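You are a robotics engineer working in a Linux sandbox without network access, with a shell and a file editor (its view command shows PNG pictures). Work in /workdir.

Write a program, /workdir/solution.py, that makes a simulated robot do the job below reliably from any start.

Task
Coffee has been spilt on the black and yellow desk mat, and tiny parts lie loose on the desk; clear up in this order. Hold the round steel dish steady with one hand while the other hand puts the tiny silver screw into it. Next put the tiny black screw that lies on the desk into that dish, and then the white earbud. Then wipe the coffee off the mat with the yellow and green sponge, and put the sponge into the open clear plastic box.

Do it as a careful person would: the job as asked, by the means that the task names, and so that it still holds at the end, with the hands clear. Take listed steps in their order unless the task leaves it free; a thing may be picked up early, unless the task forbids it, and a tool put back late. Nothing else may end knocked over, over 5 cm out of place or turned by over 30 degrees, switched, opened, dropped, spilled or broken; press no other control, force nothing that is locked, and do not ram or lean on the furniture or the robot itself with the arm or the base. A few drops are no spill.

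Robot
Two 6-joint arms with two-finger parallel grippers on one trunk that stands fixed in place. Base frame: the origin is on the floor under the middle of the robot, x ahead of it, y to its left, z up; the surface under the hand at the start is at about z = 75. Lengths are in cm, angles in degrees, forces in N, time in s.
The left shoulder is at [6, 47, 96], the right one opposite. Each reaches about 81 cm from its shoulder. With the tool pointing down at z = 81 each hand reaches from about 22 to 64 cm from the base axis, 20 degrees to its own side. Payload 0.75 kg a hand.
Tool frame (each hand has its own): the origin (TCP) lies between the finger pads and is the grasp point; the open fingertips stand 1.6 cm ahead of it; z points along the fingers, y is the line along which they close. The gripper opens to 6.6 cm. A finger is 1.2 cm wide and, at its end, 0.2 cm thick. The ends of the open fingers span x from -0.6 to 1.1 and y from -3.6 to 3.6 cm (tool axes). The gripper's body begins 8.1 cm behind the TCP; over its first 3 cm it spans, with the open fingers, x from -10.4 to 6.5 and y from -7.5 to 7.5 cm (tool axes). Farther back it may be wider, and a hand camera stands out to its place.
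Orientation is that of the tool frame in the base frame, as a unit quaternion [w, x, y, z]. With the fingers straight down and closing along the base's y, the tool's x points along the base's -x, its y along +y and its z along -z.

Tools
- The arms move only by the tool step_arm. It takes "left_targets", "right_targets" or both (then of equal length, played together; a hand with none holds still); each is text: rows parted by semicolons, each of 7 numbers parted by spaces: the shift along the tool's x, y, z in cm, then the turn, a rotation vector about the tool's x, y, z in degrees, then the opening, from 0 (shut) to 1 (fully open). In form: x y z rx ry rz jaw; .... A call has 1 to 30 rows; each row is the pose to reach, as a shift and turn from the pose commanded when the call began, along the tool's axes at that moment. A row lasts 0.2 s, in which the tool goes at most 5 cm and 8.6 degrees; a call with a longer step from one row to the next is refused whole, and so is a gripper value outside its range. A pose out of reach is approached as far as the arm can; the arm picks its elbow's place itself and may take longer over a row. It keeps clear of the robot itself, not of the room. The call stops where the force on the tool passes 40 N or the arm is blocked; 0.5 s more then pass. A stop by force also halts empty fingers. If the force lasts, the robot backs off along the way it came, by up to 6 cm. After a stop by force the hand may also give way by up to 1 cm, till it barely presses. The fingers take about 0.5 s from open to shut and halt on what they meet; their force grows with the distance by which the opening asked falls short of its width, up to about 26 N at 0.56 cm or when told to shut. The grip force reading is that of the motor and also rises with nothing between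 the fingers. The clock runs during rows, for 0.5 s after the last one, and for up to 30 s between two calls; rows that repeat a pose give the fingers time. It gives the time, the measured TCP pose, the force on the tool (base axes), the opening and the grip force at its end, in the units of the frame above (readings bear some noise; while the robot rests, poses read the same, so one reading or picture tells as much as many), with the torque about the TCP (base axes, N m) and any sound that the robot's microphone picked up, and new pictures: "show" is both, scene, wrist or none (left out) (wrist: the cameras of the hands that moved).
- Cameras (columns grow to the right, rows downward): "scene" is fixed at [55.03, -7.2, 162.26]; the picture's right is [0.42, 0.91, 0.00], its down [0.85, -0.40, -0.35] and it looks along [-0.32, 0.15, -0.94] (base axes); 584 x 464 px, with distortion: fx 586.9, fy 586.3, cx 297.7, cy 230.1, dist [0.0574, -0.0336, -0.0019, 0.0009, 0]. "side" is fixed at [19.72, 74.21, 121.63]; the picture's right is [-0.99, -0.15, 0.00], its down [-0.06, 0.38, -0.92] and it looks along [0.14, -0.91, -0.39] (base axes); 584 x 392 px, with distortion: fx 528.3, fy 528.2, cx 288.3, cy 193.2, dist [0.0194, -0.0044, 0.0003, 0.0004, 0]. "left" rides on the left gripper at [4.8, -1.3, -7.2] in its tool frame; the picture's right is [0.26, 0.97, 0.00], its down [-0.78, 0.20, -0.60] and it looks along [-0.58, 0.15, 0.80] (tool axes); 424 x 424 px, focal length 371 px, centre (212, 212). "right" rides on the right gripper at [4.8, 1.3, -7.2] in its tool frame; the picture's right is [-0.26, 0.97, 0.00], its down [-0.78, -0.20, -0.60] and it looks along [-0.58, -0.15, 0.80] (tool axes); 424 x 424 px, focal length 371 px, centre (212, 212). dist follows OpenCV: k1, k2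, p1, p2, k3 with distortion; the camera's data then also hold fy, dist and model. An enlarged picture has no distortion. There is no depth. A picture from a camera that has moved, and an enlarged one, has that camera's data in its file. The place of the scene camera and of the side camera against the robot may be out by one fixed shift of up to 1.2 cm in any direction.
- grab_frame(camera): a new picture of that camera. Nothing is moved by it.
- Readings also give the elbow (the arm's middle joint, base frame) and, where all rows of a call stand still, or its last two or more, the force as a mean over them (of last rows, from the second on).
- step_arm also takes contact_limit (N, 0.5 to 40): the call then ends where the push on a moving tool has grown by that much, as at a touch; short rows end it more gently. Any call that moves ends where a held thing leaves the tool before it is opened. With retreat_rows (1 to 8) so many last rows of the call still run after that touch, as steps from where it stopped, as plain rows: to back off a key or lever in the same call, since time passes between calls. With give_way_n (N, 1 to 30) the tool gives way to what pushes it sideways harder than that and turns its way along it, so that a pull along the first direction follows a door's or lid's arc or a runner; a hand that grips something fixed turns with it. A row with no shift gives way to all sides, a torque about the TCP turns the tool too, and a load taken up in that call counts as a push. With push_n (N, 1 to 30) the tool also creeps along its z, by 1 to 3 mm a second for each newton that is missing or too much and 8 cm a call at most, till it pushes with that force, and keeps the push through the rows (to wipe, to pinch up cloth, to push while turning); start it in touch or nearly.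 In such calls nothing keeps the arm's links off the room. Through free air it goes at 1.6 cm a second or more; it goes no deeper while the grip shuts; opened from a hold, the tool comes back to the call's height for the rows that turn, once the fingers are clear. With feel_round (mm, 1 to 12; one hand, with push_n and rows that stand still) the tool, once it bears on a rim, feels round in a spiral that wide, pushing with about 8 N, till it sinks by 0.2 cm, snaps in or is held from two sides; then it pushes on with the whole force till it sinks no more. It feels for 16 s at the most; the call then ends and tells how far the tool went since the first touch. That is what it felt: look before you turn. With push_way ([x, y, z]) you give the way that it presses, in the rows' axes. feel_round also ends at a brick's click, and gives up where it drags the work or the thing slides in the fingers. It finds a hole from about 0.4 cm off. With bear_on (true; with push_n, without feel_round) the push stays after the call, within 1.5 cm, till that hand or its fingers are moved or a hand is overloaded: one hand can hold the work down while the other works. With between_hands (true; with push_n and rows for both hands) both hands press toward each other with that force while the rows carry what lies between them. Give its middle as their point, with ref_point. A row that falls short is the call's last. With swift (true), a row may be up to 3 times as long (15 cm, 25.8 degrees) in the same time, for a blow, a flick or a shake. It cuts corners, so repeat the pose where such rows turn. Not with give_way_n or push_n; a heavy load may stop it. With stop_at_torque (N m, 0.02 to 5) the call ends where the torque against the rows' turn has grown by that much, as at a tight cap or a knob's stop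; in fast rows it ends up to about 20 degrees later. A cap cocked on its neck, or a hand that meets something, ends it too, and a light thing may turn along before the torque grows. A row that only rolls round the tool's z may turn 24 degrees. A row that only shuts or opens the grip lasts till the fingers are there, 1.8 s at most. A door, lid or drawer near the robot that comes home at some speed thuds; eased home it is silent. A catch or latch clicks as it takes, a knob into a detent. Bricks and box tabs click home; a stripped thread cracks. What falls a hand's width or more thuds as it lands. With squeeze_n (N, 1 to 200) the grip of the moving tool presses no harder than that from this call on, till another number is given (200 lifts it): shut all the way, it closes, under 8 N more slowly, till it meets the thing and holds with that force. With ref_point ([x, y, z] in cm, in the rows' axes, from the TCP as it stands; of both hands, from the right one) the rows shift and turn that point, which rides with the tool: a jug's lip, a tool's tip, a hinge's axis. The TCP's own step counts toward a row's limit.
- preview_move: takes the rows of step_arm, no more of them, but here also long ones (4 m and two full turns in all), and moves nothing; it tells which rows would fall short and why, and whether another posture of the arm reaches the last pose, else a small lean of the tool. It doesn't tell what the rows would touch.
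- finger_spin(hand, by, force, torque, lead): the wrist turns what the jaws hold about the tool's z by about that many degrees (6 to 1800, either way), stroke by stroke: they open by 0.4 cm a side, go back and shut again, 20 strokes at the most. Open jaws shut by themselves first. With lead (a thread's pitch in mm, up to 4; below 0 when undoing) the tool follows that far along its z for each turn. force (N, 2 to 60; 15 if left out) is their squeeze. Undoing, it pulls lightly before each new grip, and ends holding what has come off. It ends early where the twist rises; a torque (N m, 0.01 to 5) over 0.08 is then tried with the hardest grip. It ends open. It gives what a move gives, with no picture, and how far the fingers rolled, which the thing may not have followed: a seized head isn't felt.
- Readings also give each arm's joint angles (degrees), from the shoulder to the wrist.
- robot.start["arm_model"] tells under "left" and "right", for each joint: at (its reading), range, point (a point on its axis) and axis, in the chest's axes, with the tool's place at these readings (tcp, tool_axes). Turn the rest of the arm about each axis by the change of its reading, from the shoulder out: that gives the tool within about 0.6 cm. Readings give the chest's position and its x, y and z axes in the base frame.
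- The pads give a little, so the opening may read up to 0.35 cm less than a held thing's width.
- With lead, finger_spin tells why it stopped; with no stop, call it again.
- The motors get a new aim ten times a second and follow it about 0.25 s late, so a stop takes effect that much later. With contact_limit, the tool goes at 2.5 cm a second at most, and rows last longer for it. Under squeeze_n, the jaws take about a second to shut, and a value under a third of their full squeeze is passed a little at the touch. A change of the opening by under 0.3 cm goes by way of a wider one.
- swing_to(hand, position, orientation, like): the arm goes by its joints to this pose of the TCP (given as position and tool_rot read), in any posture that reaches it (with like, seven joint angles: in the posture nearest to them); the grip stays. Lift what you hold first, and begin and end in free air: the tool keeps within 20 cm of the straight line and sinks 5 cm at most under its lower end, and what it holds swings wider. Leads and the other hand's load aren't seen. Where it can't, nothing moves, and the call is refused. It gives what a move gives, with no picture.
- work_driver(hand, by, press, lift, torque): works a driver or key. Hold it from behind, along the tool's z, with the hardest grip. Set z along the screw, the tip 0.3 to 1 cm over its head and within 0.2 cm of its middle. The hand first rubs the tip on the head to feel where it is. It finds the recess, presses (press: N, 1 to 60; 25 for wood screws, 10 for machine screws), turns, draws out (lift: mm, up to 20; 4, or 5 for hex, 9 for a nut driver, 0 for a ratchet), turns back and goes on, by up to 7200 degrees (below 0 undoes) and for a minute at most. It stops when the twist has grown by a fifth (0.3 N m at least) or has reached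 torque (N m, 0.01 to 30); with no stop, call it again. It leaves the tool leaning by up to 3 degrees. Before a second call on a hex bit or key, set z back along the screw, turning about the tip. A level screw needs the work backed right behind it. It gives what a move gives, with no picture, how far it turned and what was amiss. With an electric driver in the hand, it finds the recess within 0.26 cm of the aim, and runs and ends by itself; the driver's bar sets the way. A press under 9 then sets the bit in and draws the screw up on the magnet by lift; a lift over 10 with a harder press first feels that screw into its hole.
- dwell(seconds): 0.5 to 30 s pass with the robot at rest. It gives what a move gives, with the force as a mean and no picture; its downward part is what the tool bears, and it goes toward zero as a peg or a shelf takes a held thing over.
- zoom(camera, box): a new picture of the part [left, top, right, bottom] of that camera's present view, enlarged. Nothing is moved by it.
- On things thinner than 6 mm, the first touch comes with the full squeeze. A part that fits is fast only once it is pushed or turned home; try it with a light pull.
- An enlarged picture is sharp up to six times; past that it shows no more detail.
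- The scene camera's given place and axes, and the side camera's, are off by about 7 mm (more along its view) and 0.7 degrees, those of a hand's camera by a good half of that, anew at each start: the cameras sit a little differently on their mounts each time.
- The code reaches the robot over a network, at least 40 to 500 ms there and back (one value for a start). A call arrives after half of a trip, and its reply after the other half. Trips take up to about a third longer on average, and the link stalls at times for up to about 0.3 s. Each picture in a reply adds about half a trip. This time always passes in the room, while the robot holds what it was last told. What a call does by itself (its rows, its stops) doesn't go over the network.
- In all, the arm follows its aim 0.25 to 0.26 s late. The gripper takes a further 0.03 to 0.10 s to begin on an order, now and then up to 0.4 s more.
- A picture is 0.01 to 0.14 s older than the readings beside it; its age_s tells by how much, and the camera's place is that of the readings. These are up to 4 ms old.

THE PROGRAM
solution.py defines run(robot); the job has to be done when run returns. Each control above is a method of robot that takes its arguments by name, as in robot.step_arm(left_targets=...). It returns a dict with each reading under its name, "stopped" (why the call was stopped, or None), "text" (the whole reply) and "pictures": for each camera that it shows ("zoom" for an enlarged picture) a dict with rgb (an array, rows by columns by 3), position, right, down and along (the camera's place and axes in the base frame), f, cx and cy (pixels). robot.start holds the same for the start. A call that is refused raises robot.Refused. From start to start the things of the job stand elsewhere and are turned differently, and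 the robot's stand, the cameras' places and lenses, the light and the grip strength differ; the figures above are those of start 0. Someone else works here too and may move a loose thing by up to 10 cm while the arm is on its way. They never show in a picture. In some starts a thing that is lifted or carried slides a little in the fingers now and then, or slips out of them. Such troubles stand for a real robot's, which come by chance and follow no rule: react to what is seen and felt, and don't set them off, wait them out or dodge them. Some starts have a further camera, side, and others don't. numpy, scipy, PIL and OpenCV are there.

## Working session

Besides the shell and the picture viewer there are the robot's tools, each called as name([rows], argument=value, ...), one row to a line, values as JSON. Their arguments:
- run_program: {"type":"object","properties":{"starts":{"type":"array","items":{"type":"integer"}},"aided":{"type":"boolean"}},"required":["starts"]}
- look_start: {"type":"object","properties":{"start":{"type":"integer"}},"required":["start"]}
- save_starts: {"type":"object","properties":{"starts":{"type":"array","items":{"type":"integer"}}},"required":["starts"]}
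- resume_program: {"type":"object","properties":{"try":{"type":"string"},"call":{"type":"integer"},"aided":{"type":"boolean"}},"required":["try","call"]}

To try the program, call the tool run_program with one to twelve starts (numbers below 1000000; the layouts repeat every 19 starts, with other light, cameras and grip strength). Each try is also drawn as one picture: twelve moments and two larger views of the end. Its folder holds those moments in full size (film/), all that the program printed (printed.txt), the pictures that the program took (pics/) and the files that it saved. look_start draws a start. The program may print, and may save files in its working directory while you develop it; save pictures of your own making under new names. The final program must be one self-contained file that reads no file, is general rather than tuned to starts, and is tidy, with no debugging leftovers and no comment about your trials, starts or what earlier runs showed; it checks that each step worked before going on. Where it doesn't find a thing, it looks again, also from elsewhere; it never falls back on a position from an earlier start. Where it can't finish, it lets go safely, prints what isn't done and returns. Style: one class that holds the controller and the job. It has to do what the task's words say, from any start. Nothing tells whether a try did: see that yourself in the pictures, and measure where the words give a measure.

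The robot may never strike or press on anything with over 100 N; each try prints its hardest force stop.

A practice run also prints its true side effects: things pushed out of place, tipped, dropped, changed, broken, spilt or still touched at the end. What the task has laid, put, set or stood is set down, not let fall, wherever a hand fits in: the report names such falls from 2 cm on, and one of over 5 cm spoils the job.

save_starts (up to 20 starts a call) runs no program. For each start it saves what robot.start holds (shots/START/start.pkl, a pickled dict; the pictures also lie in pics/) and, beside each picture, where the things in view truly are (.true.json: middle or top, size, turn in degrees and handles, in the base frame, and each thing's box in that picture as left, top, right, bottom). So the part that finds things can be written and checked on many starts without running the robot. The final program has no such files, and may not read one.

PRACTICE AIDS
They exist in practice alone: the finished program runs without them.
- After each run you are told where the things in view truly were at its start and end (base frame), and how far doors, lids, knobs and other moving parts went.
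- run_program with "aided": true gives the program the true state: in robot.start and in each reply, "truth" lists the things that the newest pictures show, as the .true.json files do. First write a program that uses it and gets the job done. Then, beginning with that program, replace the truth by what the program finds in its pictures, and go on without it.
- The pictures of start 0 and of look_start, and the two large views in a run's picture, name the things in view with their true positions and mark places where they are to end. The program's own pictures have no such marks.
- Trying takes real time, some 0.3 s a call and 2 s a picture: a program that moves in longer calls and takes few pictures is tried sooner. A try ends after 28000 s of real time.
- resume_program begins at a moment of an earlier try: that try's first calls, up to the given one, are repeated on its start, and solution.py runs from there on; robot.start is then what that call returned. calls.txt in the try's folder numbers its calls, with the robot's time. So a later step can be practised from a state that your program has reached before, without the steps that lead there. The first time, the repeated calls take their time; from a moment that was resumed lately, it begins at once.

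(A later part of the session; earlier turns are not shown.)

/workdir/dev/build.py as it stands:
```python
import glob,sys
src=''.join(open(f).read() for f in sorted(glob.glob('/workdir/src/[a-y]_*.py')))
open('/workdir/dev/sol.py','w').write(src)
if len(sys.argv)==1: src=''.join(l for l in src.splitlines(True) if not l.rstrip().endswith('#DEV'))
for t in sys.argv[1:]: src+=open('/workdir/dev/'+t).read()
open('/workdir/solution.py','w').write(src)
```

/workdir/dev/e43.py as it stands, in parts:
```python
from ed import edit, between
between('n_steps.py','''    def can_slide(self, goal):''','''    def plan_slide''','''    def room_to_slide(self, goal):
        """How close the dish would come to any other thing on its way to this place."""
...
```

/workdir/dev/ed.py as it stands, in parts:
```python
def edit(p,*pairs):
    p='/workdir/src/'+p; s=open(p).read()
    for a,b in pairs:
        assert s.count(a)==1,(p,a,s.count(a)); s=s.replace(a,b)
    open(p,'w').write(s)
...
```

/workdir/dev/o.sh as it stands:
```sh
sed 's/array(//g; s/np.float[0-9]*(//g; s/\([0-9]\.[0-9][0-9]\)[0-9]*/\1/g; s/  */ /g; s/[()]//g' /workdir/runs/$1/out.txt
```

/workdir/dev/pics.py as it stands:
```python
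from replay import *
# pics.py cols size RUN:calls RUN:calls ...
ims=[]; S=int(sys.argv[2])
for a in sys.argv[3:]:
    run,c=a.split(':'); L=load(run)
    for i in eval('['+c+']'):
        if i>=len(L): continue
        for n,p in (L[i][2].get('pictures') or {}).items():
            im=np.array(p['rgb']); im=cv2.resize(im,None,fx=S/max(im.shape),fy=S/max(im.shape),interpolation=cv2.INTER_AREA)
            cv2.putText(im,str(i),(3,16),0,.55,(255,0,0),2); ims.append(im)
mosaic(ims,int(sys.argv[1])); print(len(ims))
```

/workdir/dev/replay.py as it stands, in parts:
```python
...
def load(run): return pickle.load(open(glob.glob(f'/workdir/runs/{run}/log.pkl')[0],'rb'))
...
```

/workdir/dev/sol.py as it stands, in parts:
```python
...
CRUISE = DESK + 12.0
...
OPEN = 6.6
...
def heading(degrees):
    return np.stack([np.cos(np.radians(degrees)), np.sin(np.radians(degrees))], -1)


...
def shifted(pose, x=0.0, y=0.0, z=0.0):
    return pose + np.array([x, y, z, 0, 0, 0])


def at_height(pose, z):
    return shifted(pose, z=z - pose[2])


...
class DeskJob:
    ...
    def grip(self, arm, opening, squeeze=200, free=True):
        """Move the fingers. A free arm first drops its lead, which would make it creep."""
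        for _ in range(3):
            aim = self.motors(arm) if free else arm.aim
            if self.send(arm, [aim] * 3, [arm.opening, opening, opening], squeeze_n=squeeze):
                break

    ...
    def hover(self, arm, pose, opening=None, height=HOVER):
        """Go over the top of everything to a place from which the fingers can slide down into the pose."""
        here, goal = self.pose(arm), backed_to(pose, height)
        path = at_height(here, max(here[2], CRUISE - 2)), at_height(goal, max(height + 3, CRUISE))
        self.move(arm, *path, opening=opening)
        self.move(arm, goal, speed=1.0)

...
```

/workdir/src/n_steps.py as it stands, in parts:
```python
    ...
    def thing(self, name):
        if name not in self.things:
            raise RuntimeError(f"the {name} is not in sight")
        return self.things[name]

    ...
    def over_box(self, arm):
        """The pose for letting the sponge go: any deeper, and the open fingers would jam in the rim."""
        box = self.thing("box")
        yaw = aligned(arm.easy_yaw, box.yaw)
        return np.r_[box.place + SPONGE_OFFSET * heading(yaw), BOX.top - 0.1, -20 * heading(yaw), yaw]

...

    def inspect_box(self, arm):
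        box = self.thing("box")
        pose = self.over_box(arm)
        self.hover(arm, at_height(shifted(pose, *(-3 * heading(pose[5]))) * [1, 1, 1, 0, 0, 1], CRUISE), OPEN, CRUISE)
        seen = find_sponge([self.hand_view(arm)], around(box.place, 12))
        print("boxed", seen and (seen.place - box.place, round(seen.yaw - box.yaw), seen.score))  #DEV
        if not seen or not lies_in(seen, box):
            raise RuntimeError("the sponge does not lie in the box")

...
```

run_program(starts=[660954,1031,1033,1043], aided=true)

```text
start 660954: the program ran to its end; ended at 1338 s after 670 calls; force stops 0; side effects: screw tub tipped; sponge on the floor; screw tub was pushed out of place; screw tub was dropped, not set down; picture: runs/042_start660954/film.png
truly, at the start (base frame, cm): steel parts dish middle [45.0, -12.1, 77.1], turned -92.0 degrees; case screw middle [41.7, -1.4, 75.3], turned 115.0 degrees; parts dish top [45.0, -12.1, 76.4], turned -92.0 degrees; case screw middle [44.4, 8.4, 75.3], turned -78.0 degrees; earbud middle [38.0, -25.0, 76.1], turned -45.0 degrees; sponge middle [43.8, 15.7, 76.6]; screw tub top [55.0, 11.0, 75.4], turned -90.0 degrees; parts box middle [55.0, 11.0, 78.0], turned -90.0 degrees; video adapter cover middle [39.3, 42.9, 77.6], turned -37.0 degrees
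truly, at the end (base frame, cm): steel parts dish middle [47.3, -19.9, 77.1], turned -103.0 degrees; case screw middle [46.5, -19.5, 76.7], turned 143.0 degrees; parts dish top [47.3, -19.9, 76.4], turned -103.0 degrees; case screw middle [49.4, -19.5, 76.7], turned -61.0 degrees; earbud middle [44.9, -22.1, 77.5], turned -46.0 degrees; sponge middle [13.2, 28.8, 1.6]; video adapter cover middle [39.3, 42.9, 77.6], turned -37.0 degrees; opened home computer middle [50.3, 51.0, 78.9], turned -37.0 degrees; desk mat middle [54.9, 65.0, 75.1], turned -90.0 degrees; memory chip middle [62.9, -48.9, 75.3], turned -102.0 degrees
truly, parts that move: soldering station switch turns from 0 (shut) to 44 (open) degrees: -0 at the start, -0 to -0 on the way, -0 at the end; temperature dial turns from 0 (shut) to 270 (open) degrees: 0 at the start, 0 to 0 on the way, 0 at the end; right key slides from 0 (shut) to 4 (open) mm: -0 at the start, -0 to -0 on the way, -0 at the end; down key slides from 0 (shut) to 4 (open) mm: -0 at the start, -0 to -0 on the way, -0 at the end; left key slides from 0 (shut) to 4 (open) mm: -0 at the start, -0 to -0 on the way, -0 at the end; end key slides from 0 (shut) to 4 (open) mm: -0 at the start, -0 to -0 on the way, -0 at the end; second ctrl key slides from 0 (shut) to 4 (open) mm: -0 at the start, -0 to -0 on the way, -0 at the end; up key slides from 0 (shut) to 4 (open) mm: -0 at the start, -0 to -0 on the way, -0 at the end

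start 1031: the program ran to its end; ended at 672 s after 271 calls; force stops 0; side effects: none; picture: runs/042_start1031/film.png
truly, at the start (base frame, cm): steel parts dish middle [45.6, -8.4, 77.1], turned -106.0 degrees; case screw middle [36.7, 10.9, 75.3], turned -149.0 degrees; parts dish top [45.6, -8.4, 76.4], turned -106.0 degrees; case screw middle [43.2, 11.6, 75.3], turned 24.0 degrees; earbud middle [32.1, -13.3, 76.1], turned 22.0 degrees; sponge middle [38.9, 19.6, 76.6]; screw tub top [50.0, 16.0, 75.4], turned -90.0 degrees; parts box middle [50.0, 16.0, 78.0], turned -90.0 degrees; video adapter cover middle [34.3, 47.9, 77.6], turned -37.0 degrees; soldering station switch middle [68.7, 9.6, 82.0], turned to -0.0 degrees (shut 0.0, open 44.0); soldering iron middle [62.2, -2.8, 78.8], turned -90.0 degrees; opened home computer middle [45.3, 56.0, 78.9], turned -37.0 degrees; iron stand middle [62.2, -3.2, 77.3], turned -90.0 degrees; temperature dial middle [68.8, 11.6, 78.1], turned to 0.0 degrees (shut 0.0, open 270.0); circuit board middle [60.6, -18.2, 76.0], turned -86.0 degrees
truly, at the end (base frame, cm): steel parts dish middle [47.7, -16.1, 77.1], turned -103.0 degrees; case screw middle [47.2, -15.1, 76.6], turned 168.0 degrees; parts dish top [47.7, -16.1, 76.4], turned -103.0 degrees; case screw middle [46.0, -16.2, 76.7], turned -35.0 degrees; earbud middle [49.1, -14.3, 77.5], turned 24.0 degrees; sponge middle [50.0, 15.4, 77.0]; screw tub top [50.0, 16.0, 75.4], turned -90.0 degrees; video adapter cover middle [34.3, 47.9, 77.6], turned -37.0 degrees; opened home computer middle [45.3, 56.0, 78.9], turned -37.0 degrees; memory chip middle [57.9, -43.9, 75.3], turned -102.0 degrees; memory chip middle [58.4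, -38.8, 75.3], turned -66.0 degrees; desk mat middle [49.9, 70.0, 75.1], turned -90.0 degrees; memory chip middle [62.2, -41.2, 75.3], turned -128.0 degrees; tester bay spring middle [61.6, -64.0, 78.4], slid to -0.0 (shut 0.0, open 0.4); solder wick middle [59.5, -33.5, 75.4], turned -115.0 degrees
truly, parts that move: soldering station switch turns from 0 (shut) to 44 (open) degrees: -0 at the start, -0 to -0 on the way, -0 at the end; temperature dial turns from 0 (shut) to 270 (open) degrees: 0 at the start, 0 to 0 on the way, 0 at the end; right key slides from 0 (shut) to 4 (open) mm: -0 at the start, -0 to -0 on the way, -0 at the end; eraser timer dial turns from 0 (shut) to 270 (open) degrees: 0 at the start, 0 to 0 on the way, 0 at the end; eraser drawer slides from 0 (shut) to 100 (open) mm: 0 at the start, 0 to 0 on the way, 0 at the end; down key slides from 0 (shut) to 4 (open) mm: -0 at the start, -0 to -0 on the way, -0 at the end; left key slides from 0 (shut) to 4 (open) mm: -0 at the start, -0 to -0 on the way, -0 at the end; second ctrl key slides from 0 (shut) to 4 (open) mm: -0 at the start, -0 to -0 on the way, -0 at the end

start 1033: the program ran to its end; ended at 127 s after 60 calls; force stops 0; side effects: sponge was laid on the spill, not wiped over it; picture: runs/042_start1033/film.png
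truly, at the start (base frame, cm): steel parts dish middle [43.9, -9.6, 77.1], turned -146.0 degrees; case screw middle [38.4, 7.6, 75.3], turned -45.0 degrees; parts dish top [43.9, -9.6, 76.4], turned -146.0 degrees; case screw middle [34.7, 5.3, 75.3], turned 81.0 degrees; earbud middle [34.9, -25.6, 76.1], turned -151.0 degrees; sponge middle [35.1, 14.2, 76.6]; screw tub top [50.0, 11.0, 75.4], turned -90.0 degrees; parts box middle [50.0, 11.0, 78.0], turned -90.0 degrees; soldering iron middle [62.2, -7.8, 78.8], turned -90.0 degrees; iron stand middle [62.2, -8.2, 77.3], turned -90.0 degrees; circuit board middle [60.6, -23.2, 76.0], turned -86.0 degrees; circuit board middle [60.6, -32.2, 76.0], turned -114.0 degrees; soldering station switch middle [68.7, 4.6, 82.0], turned to -0.0 degrees (shut 0.0, open 44.0); video adapter cover middle [34.3, 42.9, 77.6], turned -37.0 degrees; circuit board middle [68.4, -24.6, 76.0], turned -59.0 degrees
truly, at the end (base frame, cm): steel parts dish middle [42.2, -16.9, 77.1], turned -147.0 degrees; case screw middle [38.4, 7.6, 75.3], turned -45.0 degrees; parts dish top [42.2, -16.9, 76.4], turned -147.0 degrees; case screw middle [34.7, 5.3, 75.3], turned 81.0 degrees; earbud middle [34.9, -25.6, 76.1], turned -151.0 degrees; sponge middle [35.1, 14.2, 76.6]; screw tub top [50.0, 11.0, 75.4], turned -90.0 degrees; circuit board middle [60.6, -23.2, 76.0], turned -86.0 degrees; iron stand middle [62.2, -8.3, 77.3], turned -90.0 degrees; circuit board middle [60.6, -32.2, 76.0], turned -114.0 degrees; soldering iron middle [62.2, -7.8, 78.8], turned -90.0 degrees; circuit board middle [68.4, -24.6, 76.0], turned -59.0 degrees; solder wick middle [59.5, -38.5, 75.4], turned -115.0 degrees; video adapter cover middle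 [34.3, 42.9, 77.6], turned -37.0 degrees; memory chip middle [58.4, -43.8, 75.3], turned -66.0 degrees; parts box middle [50.0, 11.0, 78.0], turned -90.0 degrees
truly, parts that move: soldering station switch turns from 0 (shut) to 44 (open) degrees: -0 at the start, -0 to -0 on the way, -0 at the end; right key slides from 0 (shut) to 4 (open) mm: -0 at the start, -0 to -0 on the way, -0 at the end; temperature dial turns from 0 (shut) to 270 (open) degrees: 0 at the start, 0 to 0 on the way, 0 at the end; down key slides from 0 (shut) to 4 (open) mm: -0 at the start, -0 to -0 on the way, -0 at the end; left key slides from 0 (shut) to 4 (open) mm: -0 at the start, -0 to -0 on the way, -0 at the end
CRASH

start 1043: the program ran to its end; ended at 607 s after 271 calls; force stops 0; side effects: none; picture: runs/042_start1043/film.png
truly, at the start (base frame, cm): steel parts dish middle [46.0, -9.0, 77.1], turned -90.0 degrees; case screw middle [36.3, -9.9, 75.3], turned 143.0 degrees; parts dish top [46.0, -9.0, 76.4], turned -90.0 degrees; case screw middle [43.8, 1.9, 75.3], turned 76.0 degrees; earbud middle [49.2, -35.2, 76.1], turned -88.0 degrees; sponge middle [43.2, 8.1, 76.6]; screw tub top [55.0, 6.0, 75.4], turned -90.0 degrees; parts box middle [55.0, 6.0, 78.0], turned -90.0 degrees; video adapter cover middle [39.3, 37.9, 77.6], turned -37.0 degrees; opened home computer middle [50.3, 46.0, 78.9], turned -37.0 degrees; soldering iron middle [67.2, -12.8, 78.8], turned -90.0 degrees; soldering station switch middle [73.7, -0.4, 82.0], turned to -0.0 degrees (shut 0.0, open 44.0)
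truly, at the end (base frame, cm): steel parts dish middle [48.6, -16.1, 77.1], turned -103.0 degrees; case screw middle [45.7, -15.8, 76.7], turned 142.0 degrees; parts dish top [48.6, -16.1, 76.4], turned -103.0 degrees; case screw middle [49.1, -15.2, 76.7], turned 42.0 degrees; earbud middle [48.4, -18.8, 77.5], turned -88.0 degrees; sponge middle [55.1, 5.8, 77.0]; screw tub top [55.0, 6.0, 75.4], turned -90.0 degrees; video adapter cover middle [39.3, 37.9, 77.6], turned -37.0 degrees; opened home computer middle [50.3, 46.0, 78.9], turned -37.0 degrees; desk mat middle [54.9, 60.0, 75.1], turned -90.0 degrees; memory chip middle [62.9, -53.9, 75.3], turned -102.0 degrees; memory chip middle [63.4, -48.8, 75.3], turned -66.0 degrees
truly, parts that move: soldering station switch turns from 0 (shut) to 44 (open) degrees: -0 at the start, -0 to -0 on the way, -0 at the end; right key slides from 0 (shut) to 4 (open) mm: -0 at the start, -0 to -0 on the way, -0 at the end; down key slides from 0 (shut) to 4 (open) mm: -0 at the start, -0 to -0 on the way, -0 at the end; left key slides from 0 (shut) to 4 (open) mm: -0 at the start, -0 to -0 on the way, -0 at the end; second ctrl key slides from 0 (shut) to 4 (open) mm: -0 at the start, -0 to -0 on the way, -0 at the end; end key slides from 0 (shut) to 4 (open) mm: -0 at the start, -0 to -0 on the way, -0 at the end; temperature dial turns from 0 (shut) to 270 (open) degrees: 0 at the start, 0 to 0 on the way, 0 at the end
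```

```bash
cd /workdir/dev; sh o.sh 042_start660954 | cut -c1-260 | awk '/room/{f=1} f' | head -48; echo; sh o.sh 042_start1033 | cut -c1-200 | tail -14
```

```text
[229] room 0.90 1.09
[235] carry [44.73 14.76 78.68 0.16 0.31 8.11] 3.94 5.2 None
[236] carry [43.99 23.26 79.08 -0.79 0.32 0.17] 3.94 4.8 None
[237] carry [43.79 23.43 77.4 0.22 -0.29 0.24] 3.94 5.4 None
[238] carry [43.91 23.33 76.5 -0.05 0.02 -0.16] 3.98 6.3 None
[239] carry [44.19 28.94 76.73 -0.48 0.95 -0.35] 3.94 6.4 None
[240] carry [44.14 23.66 76.36 -0.2 0.15 -0.6 ] 3.98 6.7 None
[241] carry [44.24 29.05 76.75 -0.93 0.7 -0.56] 3.94 6.0 None
[242] carry [44.19 23.58 76.39 -0.18 0.03 -0.15] 3.98 7.1 None
[243] carry [44.15 23.42 85.41 0.04 0.3 -0.58] 3.94 5.6 None
[244] carry [ 54.91 9.87 84.63 -8.44 6.14 -90.07] 3.94 5.7 None
[246] cover [0.0, 1.0]
[246] coffee False
[248] follow box [ 0.03, -0.18], -1, 0.53
[249] carry [ 54.71 9.83 82.24 -0.04 19.59 -89.88] 3.94 5.0 None
[250] carry [ 54.76 9.68 80.98 0.08 20.08 -89.88] 3.94 5.8 None
[251] let go [-0.02 -0.05 -0.01 0.03 0.16 -0.05] 6.59
[255] boxed None
[255] Setback: the sponge does not lie in the box
[255] 
[314] chart {'dish': [ 48.24, -10.25], 1, 0.68} False
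[314] Setback: the box is not in sight
[314] 
[371] chart {'dish': [ 48.21, -10.27], 1, 0.75} False
[371] Setback: the box is not in sight
[371] 
[428] chart {'dish': [ 48.19, -10.28], 2, 0.76} False
[428] Setback: the box is not in sight
[428] 
[485] chart {'dish': [ 48.21, -10.25], 1, 0.74} False
[485] Setback: the box is not in sight
[485] 
[542] chart {'dish': [ 48.2 , -10.29], 2, 0.75} False
[542] Setback: the box is not in sight
[542] 
[599] chart {'dish': [ 48.21, -10.25], 1, 0.76} False
[599] Setback: the box is not in sight
[599] 
[656] chart {'dish': [ 48.22, -10.25], 1, 0.74} False
[656] Setback: the box is not in sight
[656] 
[657] follow dish [ 0., -0.], 1, 0.74
[661] follow dish [-0.02, -0.02], 0, 0.77
[664] dish [-0.29 -0.04 -0.07 0.34 -0.03 0.11] 0.27 6.8
[666] carry [ 46.92 -26.74 78.07 0.67 -20.16 0.28] 0.23 16.5 None
[670] follow dish [-0.93, -9.73], 0, 0.73
[670] Not done: wipe up the coffee and put the sponge into the box

[60] Traceback most recent call last:
 File "solution.py", line 1474, in run
 try: mainL
 ~~~~^^^
 File "solution.py", line 1481, in main
 j.slide_dishd+[2.5,-8]; j.dish_home=None; print'FAR',d,j.things['dish'].place
 ~~~~~~~~~~~~^^^^^^^^^^^^
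 File "solution.py", line 1178, in slide_dish
 self.hold_disharm, pose
 ~~~~~~~~~~~~~~^^^^^^^^^^^
 File "solution.py", line 1163, in hold_dish
 raise RuntimeError"the dish has been moved"
RuntimeError: the dish has been moved
```

View /workdir/runs/042_start660954/film.png

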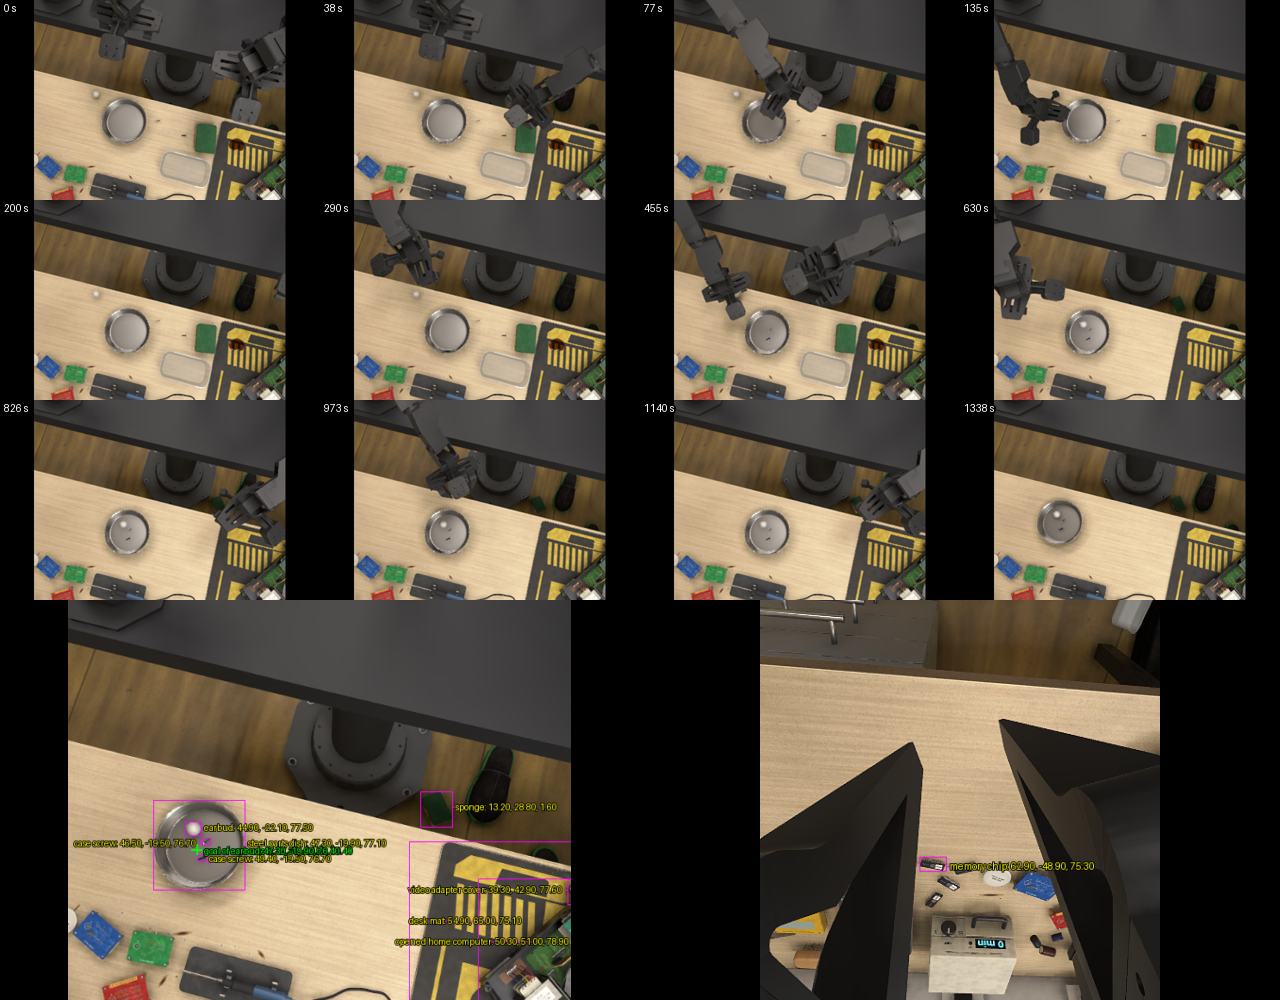

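```bash
cd /workdir/dev; cat calls.py; python3 calls.py 042_start660954 249 260 'sponge,screw tub,parts box' | cut -c1-330; python3 pics.py 4 420 042_start660954:247,248,255
```

```text
from replay import *
L=load(sys.argv[1]); names=sys.argv[4].split(',') if len(sys.argv)>4 else []
for i in range(int(sys.argv[2]),min(len(L),int(sys.argv[3])+1)):
    n,k,r=L[i]
    a='left' if 'left_targets' in k else 'right' if 'right_targets' in k else None
    o=f'{i} {n[:4]} {k.get("camera") or a or ""}'
    if a and 'refused' not in r: o+=f' {r[a+"_position"]} F{r[a+"_force"]} w{r[a+"_grip_width"]} g{r[a+"_grasp_force"]} {(r["stopped"] or "")[:40]}'
    if a:
      for t in r.get('truth') or []:
        if t['name'] in names: o+=f' | {t["name"][:5]} {t["centre"]} {t.get("yaw")} t{t.get("tilt")}'
    s=[l for l in r.get('text','').split('\n') if 'sound' in l.lower() or 'thud' in l]
    print(o,*s)
3Traceback (most recent call last):
  File "/workdir/dev/calls.py", line 10, in <module>
    if t['name'] in names: o+=f' | {t["name"][:5]} {t["centre"]} {t.get("yaw")} t{t.get("tilt")}'
                                                    ~^^^^^^^^^^
KeyError: 'centre'
```

View /workdir/view/a.png

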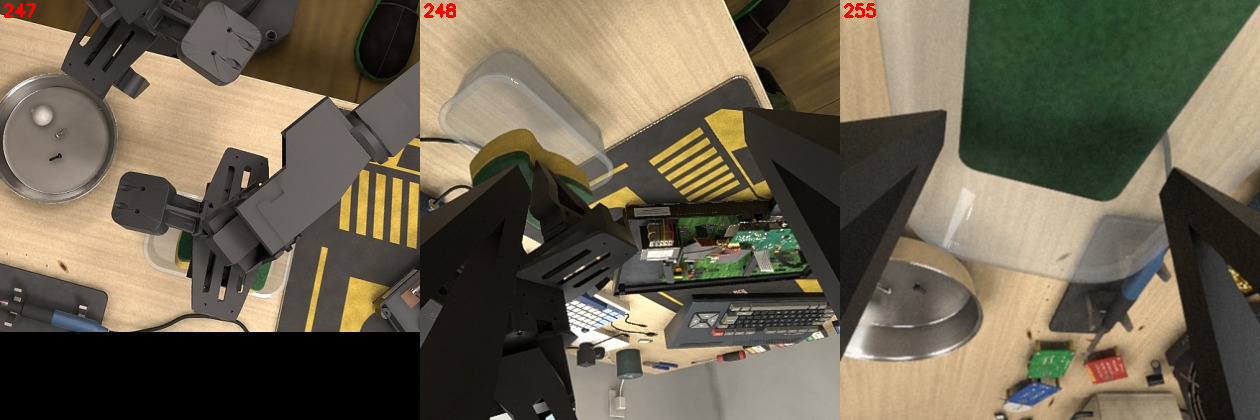

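```bash
cd /workdir/dev; sed -i 's/{t\["centre"\]}/{t.get("centre") or t.get("top")}/' calls.py; python3 calls.py 042_start660954 249 259 'sponge,screw tub' | cut -c1-230; python3 - <<'EOF'
from replay import *
L=load('042_start660954')
for i in (251,252,253): print(i,L[i][1]['left_targets'][:600])
EOF
```

```text
249 step left [54.64, 9.78, 83.66] F[-0.5, -0.2, 4.9] w3.94 g5.0  | spong [55.0, 11.3, 81.6] None tNone | screw [55.0, 11.0, 75.4] -90.0 tNone
250 step left [54.67, 9.64, 82.39] F[5.6, -4.4, 5.4] w3.94 g5.8  | spong [55.1, 11.1, 80.4] None tNone | screw [55.0, 11.0, 75.4] -90.0 tNone
251 step left [54.65, 9.63, 82.3] F[20.3, -12.3, 0.0] w6.59 g0.0  | spong [54.9, 10.5, 77.0] None tNone | screw [55.0, 11.0, 75.4] -90.0 tNone
252 step left [54.51, 9.72, 81.78] F[2.5, -2.7, -3.4] w4.49 g0.1  | spong [54.9, 10.5, 77.0] None tNone | screw [55.0, 11.0, 75.4] -90.0 tNone
253 step left [54.73, 12.29, 91.82] F[10.6, -7.9, -4.4] w6.47 g0.1  | spong [55.4, 14.3, 87.1] None tNone | screw [55.7, 15.2, 85.7] -88.0 tNone
254 step left [54.83, 12.1, 88.98] F[-0.3, 1.2, 2.7] w6.47 g0.1  | spong [55.5, 14.2, 84.3] None tNone | screw [55.8, 15.1, 82.9] -88.0 tNone
255 grab left
256 step left [28.33, 48.58, 103.5] F[11.7, -0.9, 1.5] w6.47 g0.0  | spong [26.5, 48.8, 98.9] None tNone
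257 step right [28.07, -47.67, 102.72] F[12.1, 0.3, 2.7] w6.55 g0.0  | spong [26.4, 48.9, 98.9] None tNone
258 step left [31.8, 31.88, 100.04] F[-10.1, 7.6, -4.5] w6.47 g0.1  | spong [29.4, 32.2, 95.5] None tNone | screw [28.4, 32.5, 94.2] -11.0 tNone
259 dwel 
251 -0.7406 0.3062 -1.3430 -1.0725 -0.6729 0.4254 0.0000; -0.7406 0.3062 -1.3430 -1.0725 -0.6729 0.4254 1.0000; -0.7406 0.3062 -1.3430 -1.0725 -0.6729 0.4254 1.0000
252 0.0170 -0.0233 0.0879 -0.0563 -0.0812 0.1708 1.0000; 0.0170 -0.0233 0.0879 -0.0563 -0.0812 0.1708 0.6818; 0.0170 -0.0233 0.0879 -0.0563 -0.0812 0.1708 0.6818
253 -0.2932 0.1068 -0.7275 -0.5636 -0.3981 0.0706 1.0000; -0.6444 0.2693 -1.6128 -0.9997 -0.6495 0.1083 1.0000; -0.9935 0.3265 -2.7142 -1.0299 -0.6486 0.0255 1.0000; -1.5390 0.3770 -4.5653 -1.0969 -0.6224 -0.1247 1.0000; -1.7337 0.3323 -6.0065 -1.8122 1.3981 0.1422 1.0000; -1.5671 0.3814 -7.2784 -3.1893 4.7428 0.3289 1.0000; -1.3781 0.4406 -8.5829 -4.8300 7.9953 0.4235 1.0000; -1.1970 0.4579 -9.8212 -6.7104 11.0292 0.7779 1.0000; -1.0915 0.4769 -10.6036 -7.9099 12.8226 0.9184 1.0000; -1.0400 0.4880 -11.0059 -8.5293 13.7110 0.9683 1.0000; -1.0230 0.4919 -11.1417 -8.7386 14.0058 0.9818 1.0000
```

```bash
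cd /workdir/dev; cat > e44.py <<'EOF'
from ed import edit, between
edit('n_steps.py',
('''    def inspect_box(self, arm):
        box = self.thing("box")
        pose = self.over_box(arm)
        self.hover(arm, at_height(shifted(pose, *(-3 * heading(pose[5]))) * [1, 1, 1, 0, 0, 1], CRUISE), OPEN, CRUISE)
''','''    def inspect_box(self, arm):
        """Look into the box. The fingers leave it half shut, since open ones could lift it by its rim."""
        box = self.thing("box")
        pose = self.over_box(arm)
        self.hover(arm, shifted(pose, *(-3 * heading(pose[5]))) * [1, 1, 1, 0, 0, 1], height=CRUISE)
        self.grip(arm, OPEN)
'''))
EOF
python3 e44.py; python3 build.py tail_log.py tail_job.py; for r in 660954 1031 1043; do sh o.sh 042_start$r | grep -E "FAR|\] dish|Setback: the dish|follow dish \[ ?-?[0-9.]+, +-?[1-9]| 1[0-9]\.[0-9] None" | cut -c1-120; echo; done; python3 -c "
import numpy as np
r=np.random.default_rng(43); print([int(r.integers(100,52000)*19+k) for k in np.r_[r.permutation(19),r.permutation(19)]])"
```

```text
[64] dish [ 0.02 0.09 0.16 -0.27 -0.21 0.29] 0.39 7.4
[66] carry [ 47.24 -26.83 78.18 0.22 -20.16 0.98] 0.35 15.3 None
[70] follow dish [ 2.47, -7.86], 1, 0.74
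[70] FAR [ 44.92 -12.19] [ 47.39 -20.05]
[79] dish [-0.07 0.16 0.04 0.27 0.43 0.62] 0.35 7.1
[81] carry [ 47.39 -17.19 78.09 0.36 -18.97 0.93] 0.35 15.8 None
[85] follow dish [0.37, 9.71], -1, 0.74
[85] Setback: the dish had to be slid within reach
[151] dish [-0.36 0.23 -0.1 0.06 -0.02 0.47] 0.27 7.5
[159] carry [ 41.6 -1.5 80.83 -4.61 8.98 -62.15] 0.55 11.0 None
[160] carry [ 45.57 -8.21 81.04 -27.79 28.11 -31.74] 0.55 11.2 None
[161] carry [ 46.97 -9.42 78.32 -27.96 27.72 -31.67] 0.55 11.1 None
[162] carry [ 47.74 -10.32 77.29 -28.03 28.11 -31.8 ] 0.55 11.4 None
[213] carry [ 45.85 -12.38 80.45 0.13 0.26 39.87] 2.26 10.1 None
[664] dish [-0.29 -0.04 -0.07 0.34 -0.03 0.11] 0.27 6.8
[666] carry [ 46.92 -26.74 78.07 0.67 -20.16 0.28] 0.23 16.5 None
[670] follow dish [-0.93, -9.73], 0, 0.73

[64] dish [ 0.16 0.1 0.1 -0.74 -0.33 -0.34] 0.26 7.6
[66] carry [ 47.63 -23.12 78.14 -0.39 -20.53 -0.22] 0.26 16.2 None
[70] FAR [45.23 -8.62] [ 47.22 -16.44]
[79] dish [ 0.11 0.13 0.16 -0.11 -0.8 0.24] 0.26 16.2
[81] carry [ 47.46 -16.58 78.24 0.01 -20.55 0.25] 0.26 16.7 None
[85] follow dish [0.07, 6.62], 1, 0.76
[85] Setback: the dish had to be slid within reach
[151] dish [ 0.01 0.13 -0.18 0.05 -0.28 -0.24] 0.26 13.1
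[159] carry [36.73 11.12 80.95 -0.73 0.33 29.56] 0.52 10.4 None
[160] carry [ 45.08 -7.39 80.46 -27.77 27.42 -29.87] 0.52 10.0 None
[161] carry [ 46.6 -9.02 78.46 -27.74 27.8 -29.99] 0.52 10.1 None
[162] carry [ 47.29 -9.61 77.27 -28.02 27.87 -30.29] 0.52 10.5 None
[212] carry [ 31.91 -13.12 80.7 0.45 0.6 40.17] 2.61 10.2 None
[265] dish [ 0.04 0.12 -0.04 -0.14 -0.64 0.11] 0.29 8.4
[267] carry [ 47.32 -22.97 77.95 -0.39 -21.23 0.1 ] 0.26 15.5 None

[64] dish [ 0.14 0.22 -0.02 -0.72 -0.15 0.27] 0.38 7.5
[70] follow dish [ 2.78, -7.51], 0, 0.70
[70] FAR [46.05 -9.01] [ 48.83 -16.52]
[79] dish [ 0.04 0.12 0.03 -0.24 -0.02 0.05] 0.38 9.7
[85] follow dish [0.96, 6.51], 0, 0.70
[85] Setback: the dish had to be slid within reach
[151] dish [ 0.15 0.06 0. -0.35 -0.29 -0.16] 0.24 7.5
[160] carry [ 36.03 -8.19 80.51 -11.85 15.27 -46.95] 0.53 10.1 None
[163] carry [ 47.26 -9.99 77.32 -14.15 35.15 -47.14] 0.53 10.0 None
[187] carry [ 43.18 0.22 80.63 -3.99 -11.77 78.72] 0.53 11.0 None
[188] carry [49.65 -9.93 80.96 -0.1 -0.2 48.49] 0.53 10.7 None
[191] carry [ 49.74 -10.07 77.95 -0.07 -0.03 48.2 ] 0.53 10.1 None
[192] carry [50.12 -9.69 77.29 -0.28 -0.38 48.26] 0.53 10.3 None
[212] carry [ 49.56 -34.9 81.12 -0.32 -0.24 40.3 ] 2.24 11.2 None
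[213] carry [ 49.8 -12.16 80.57 -0.09 7.15 39.68] 2.24 12.0 None
[216] carry [ 49.67 -12.47 78.02 0.37 7.48 39.96] 2.24 11.5 None
[217] carry [ 50.01 -12.43 77.16 -0.3 6.87 40.36] 2.24 11.7 None
[265] dish [-0.19 0.32 -0.1 -0.15 0.05 0.3 ] 0.28 8.1
[271] follow dish [-1.18, -6.16], 0, 0.66

[574532, 118818, 853657, 752516, 126614, 126292, 105933, 338986, 835157, 297762, 696313, 545286, 596595, 51822, 668975, 446611, 139589, 549594, 602968, 119404, 495304, 338576, 743809, 499435, 34883, 301636, 557251, 413920, 265243, 410698, 325137, 93904, 689042, 581737, 525063, 74927, 662420, 574334]
```

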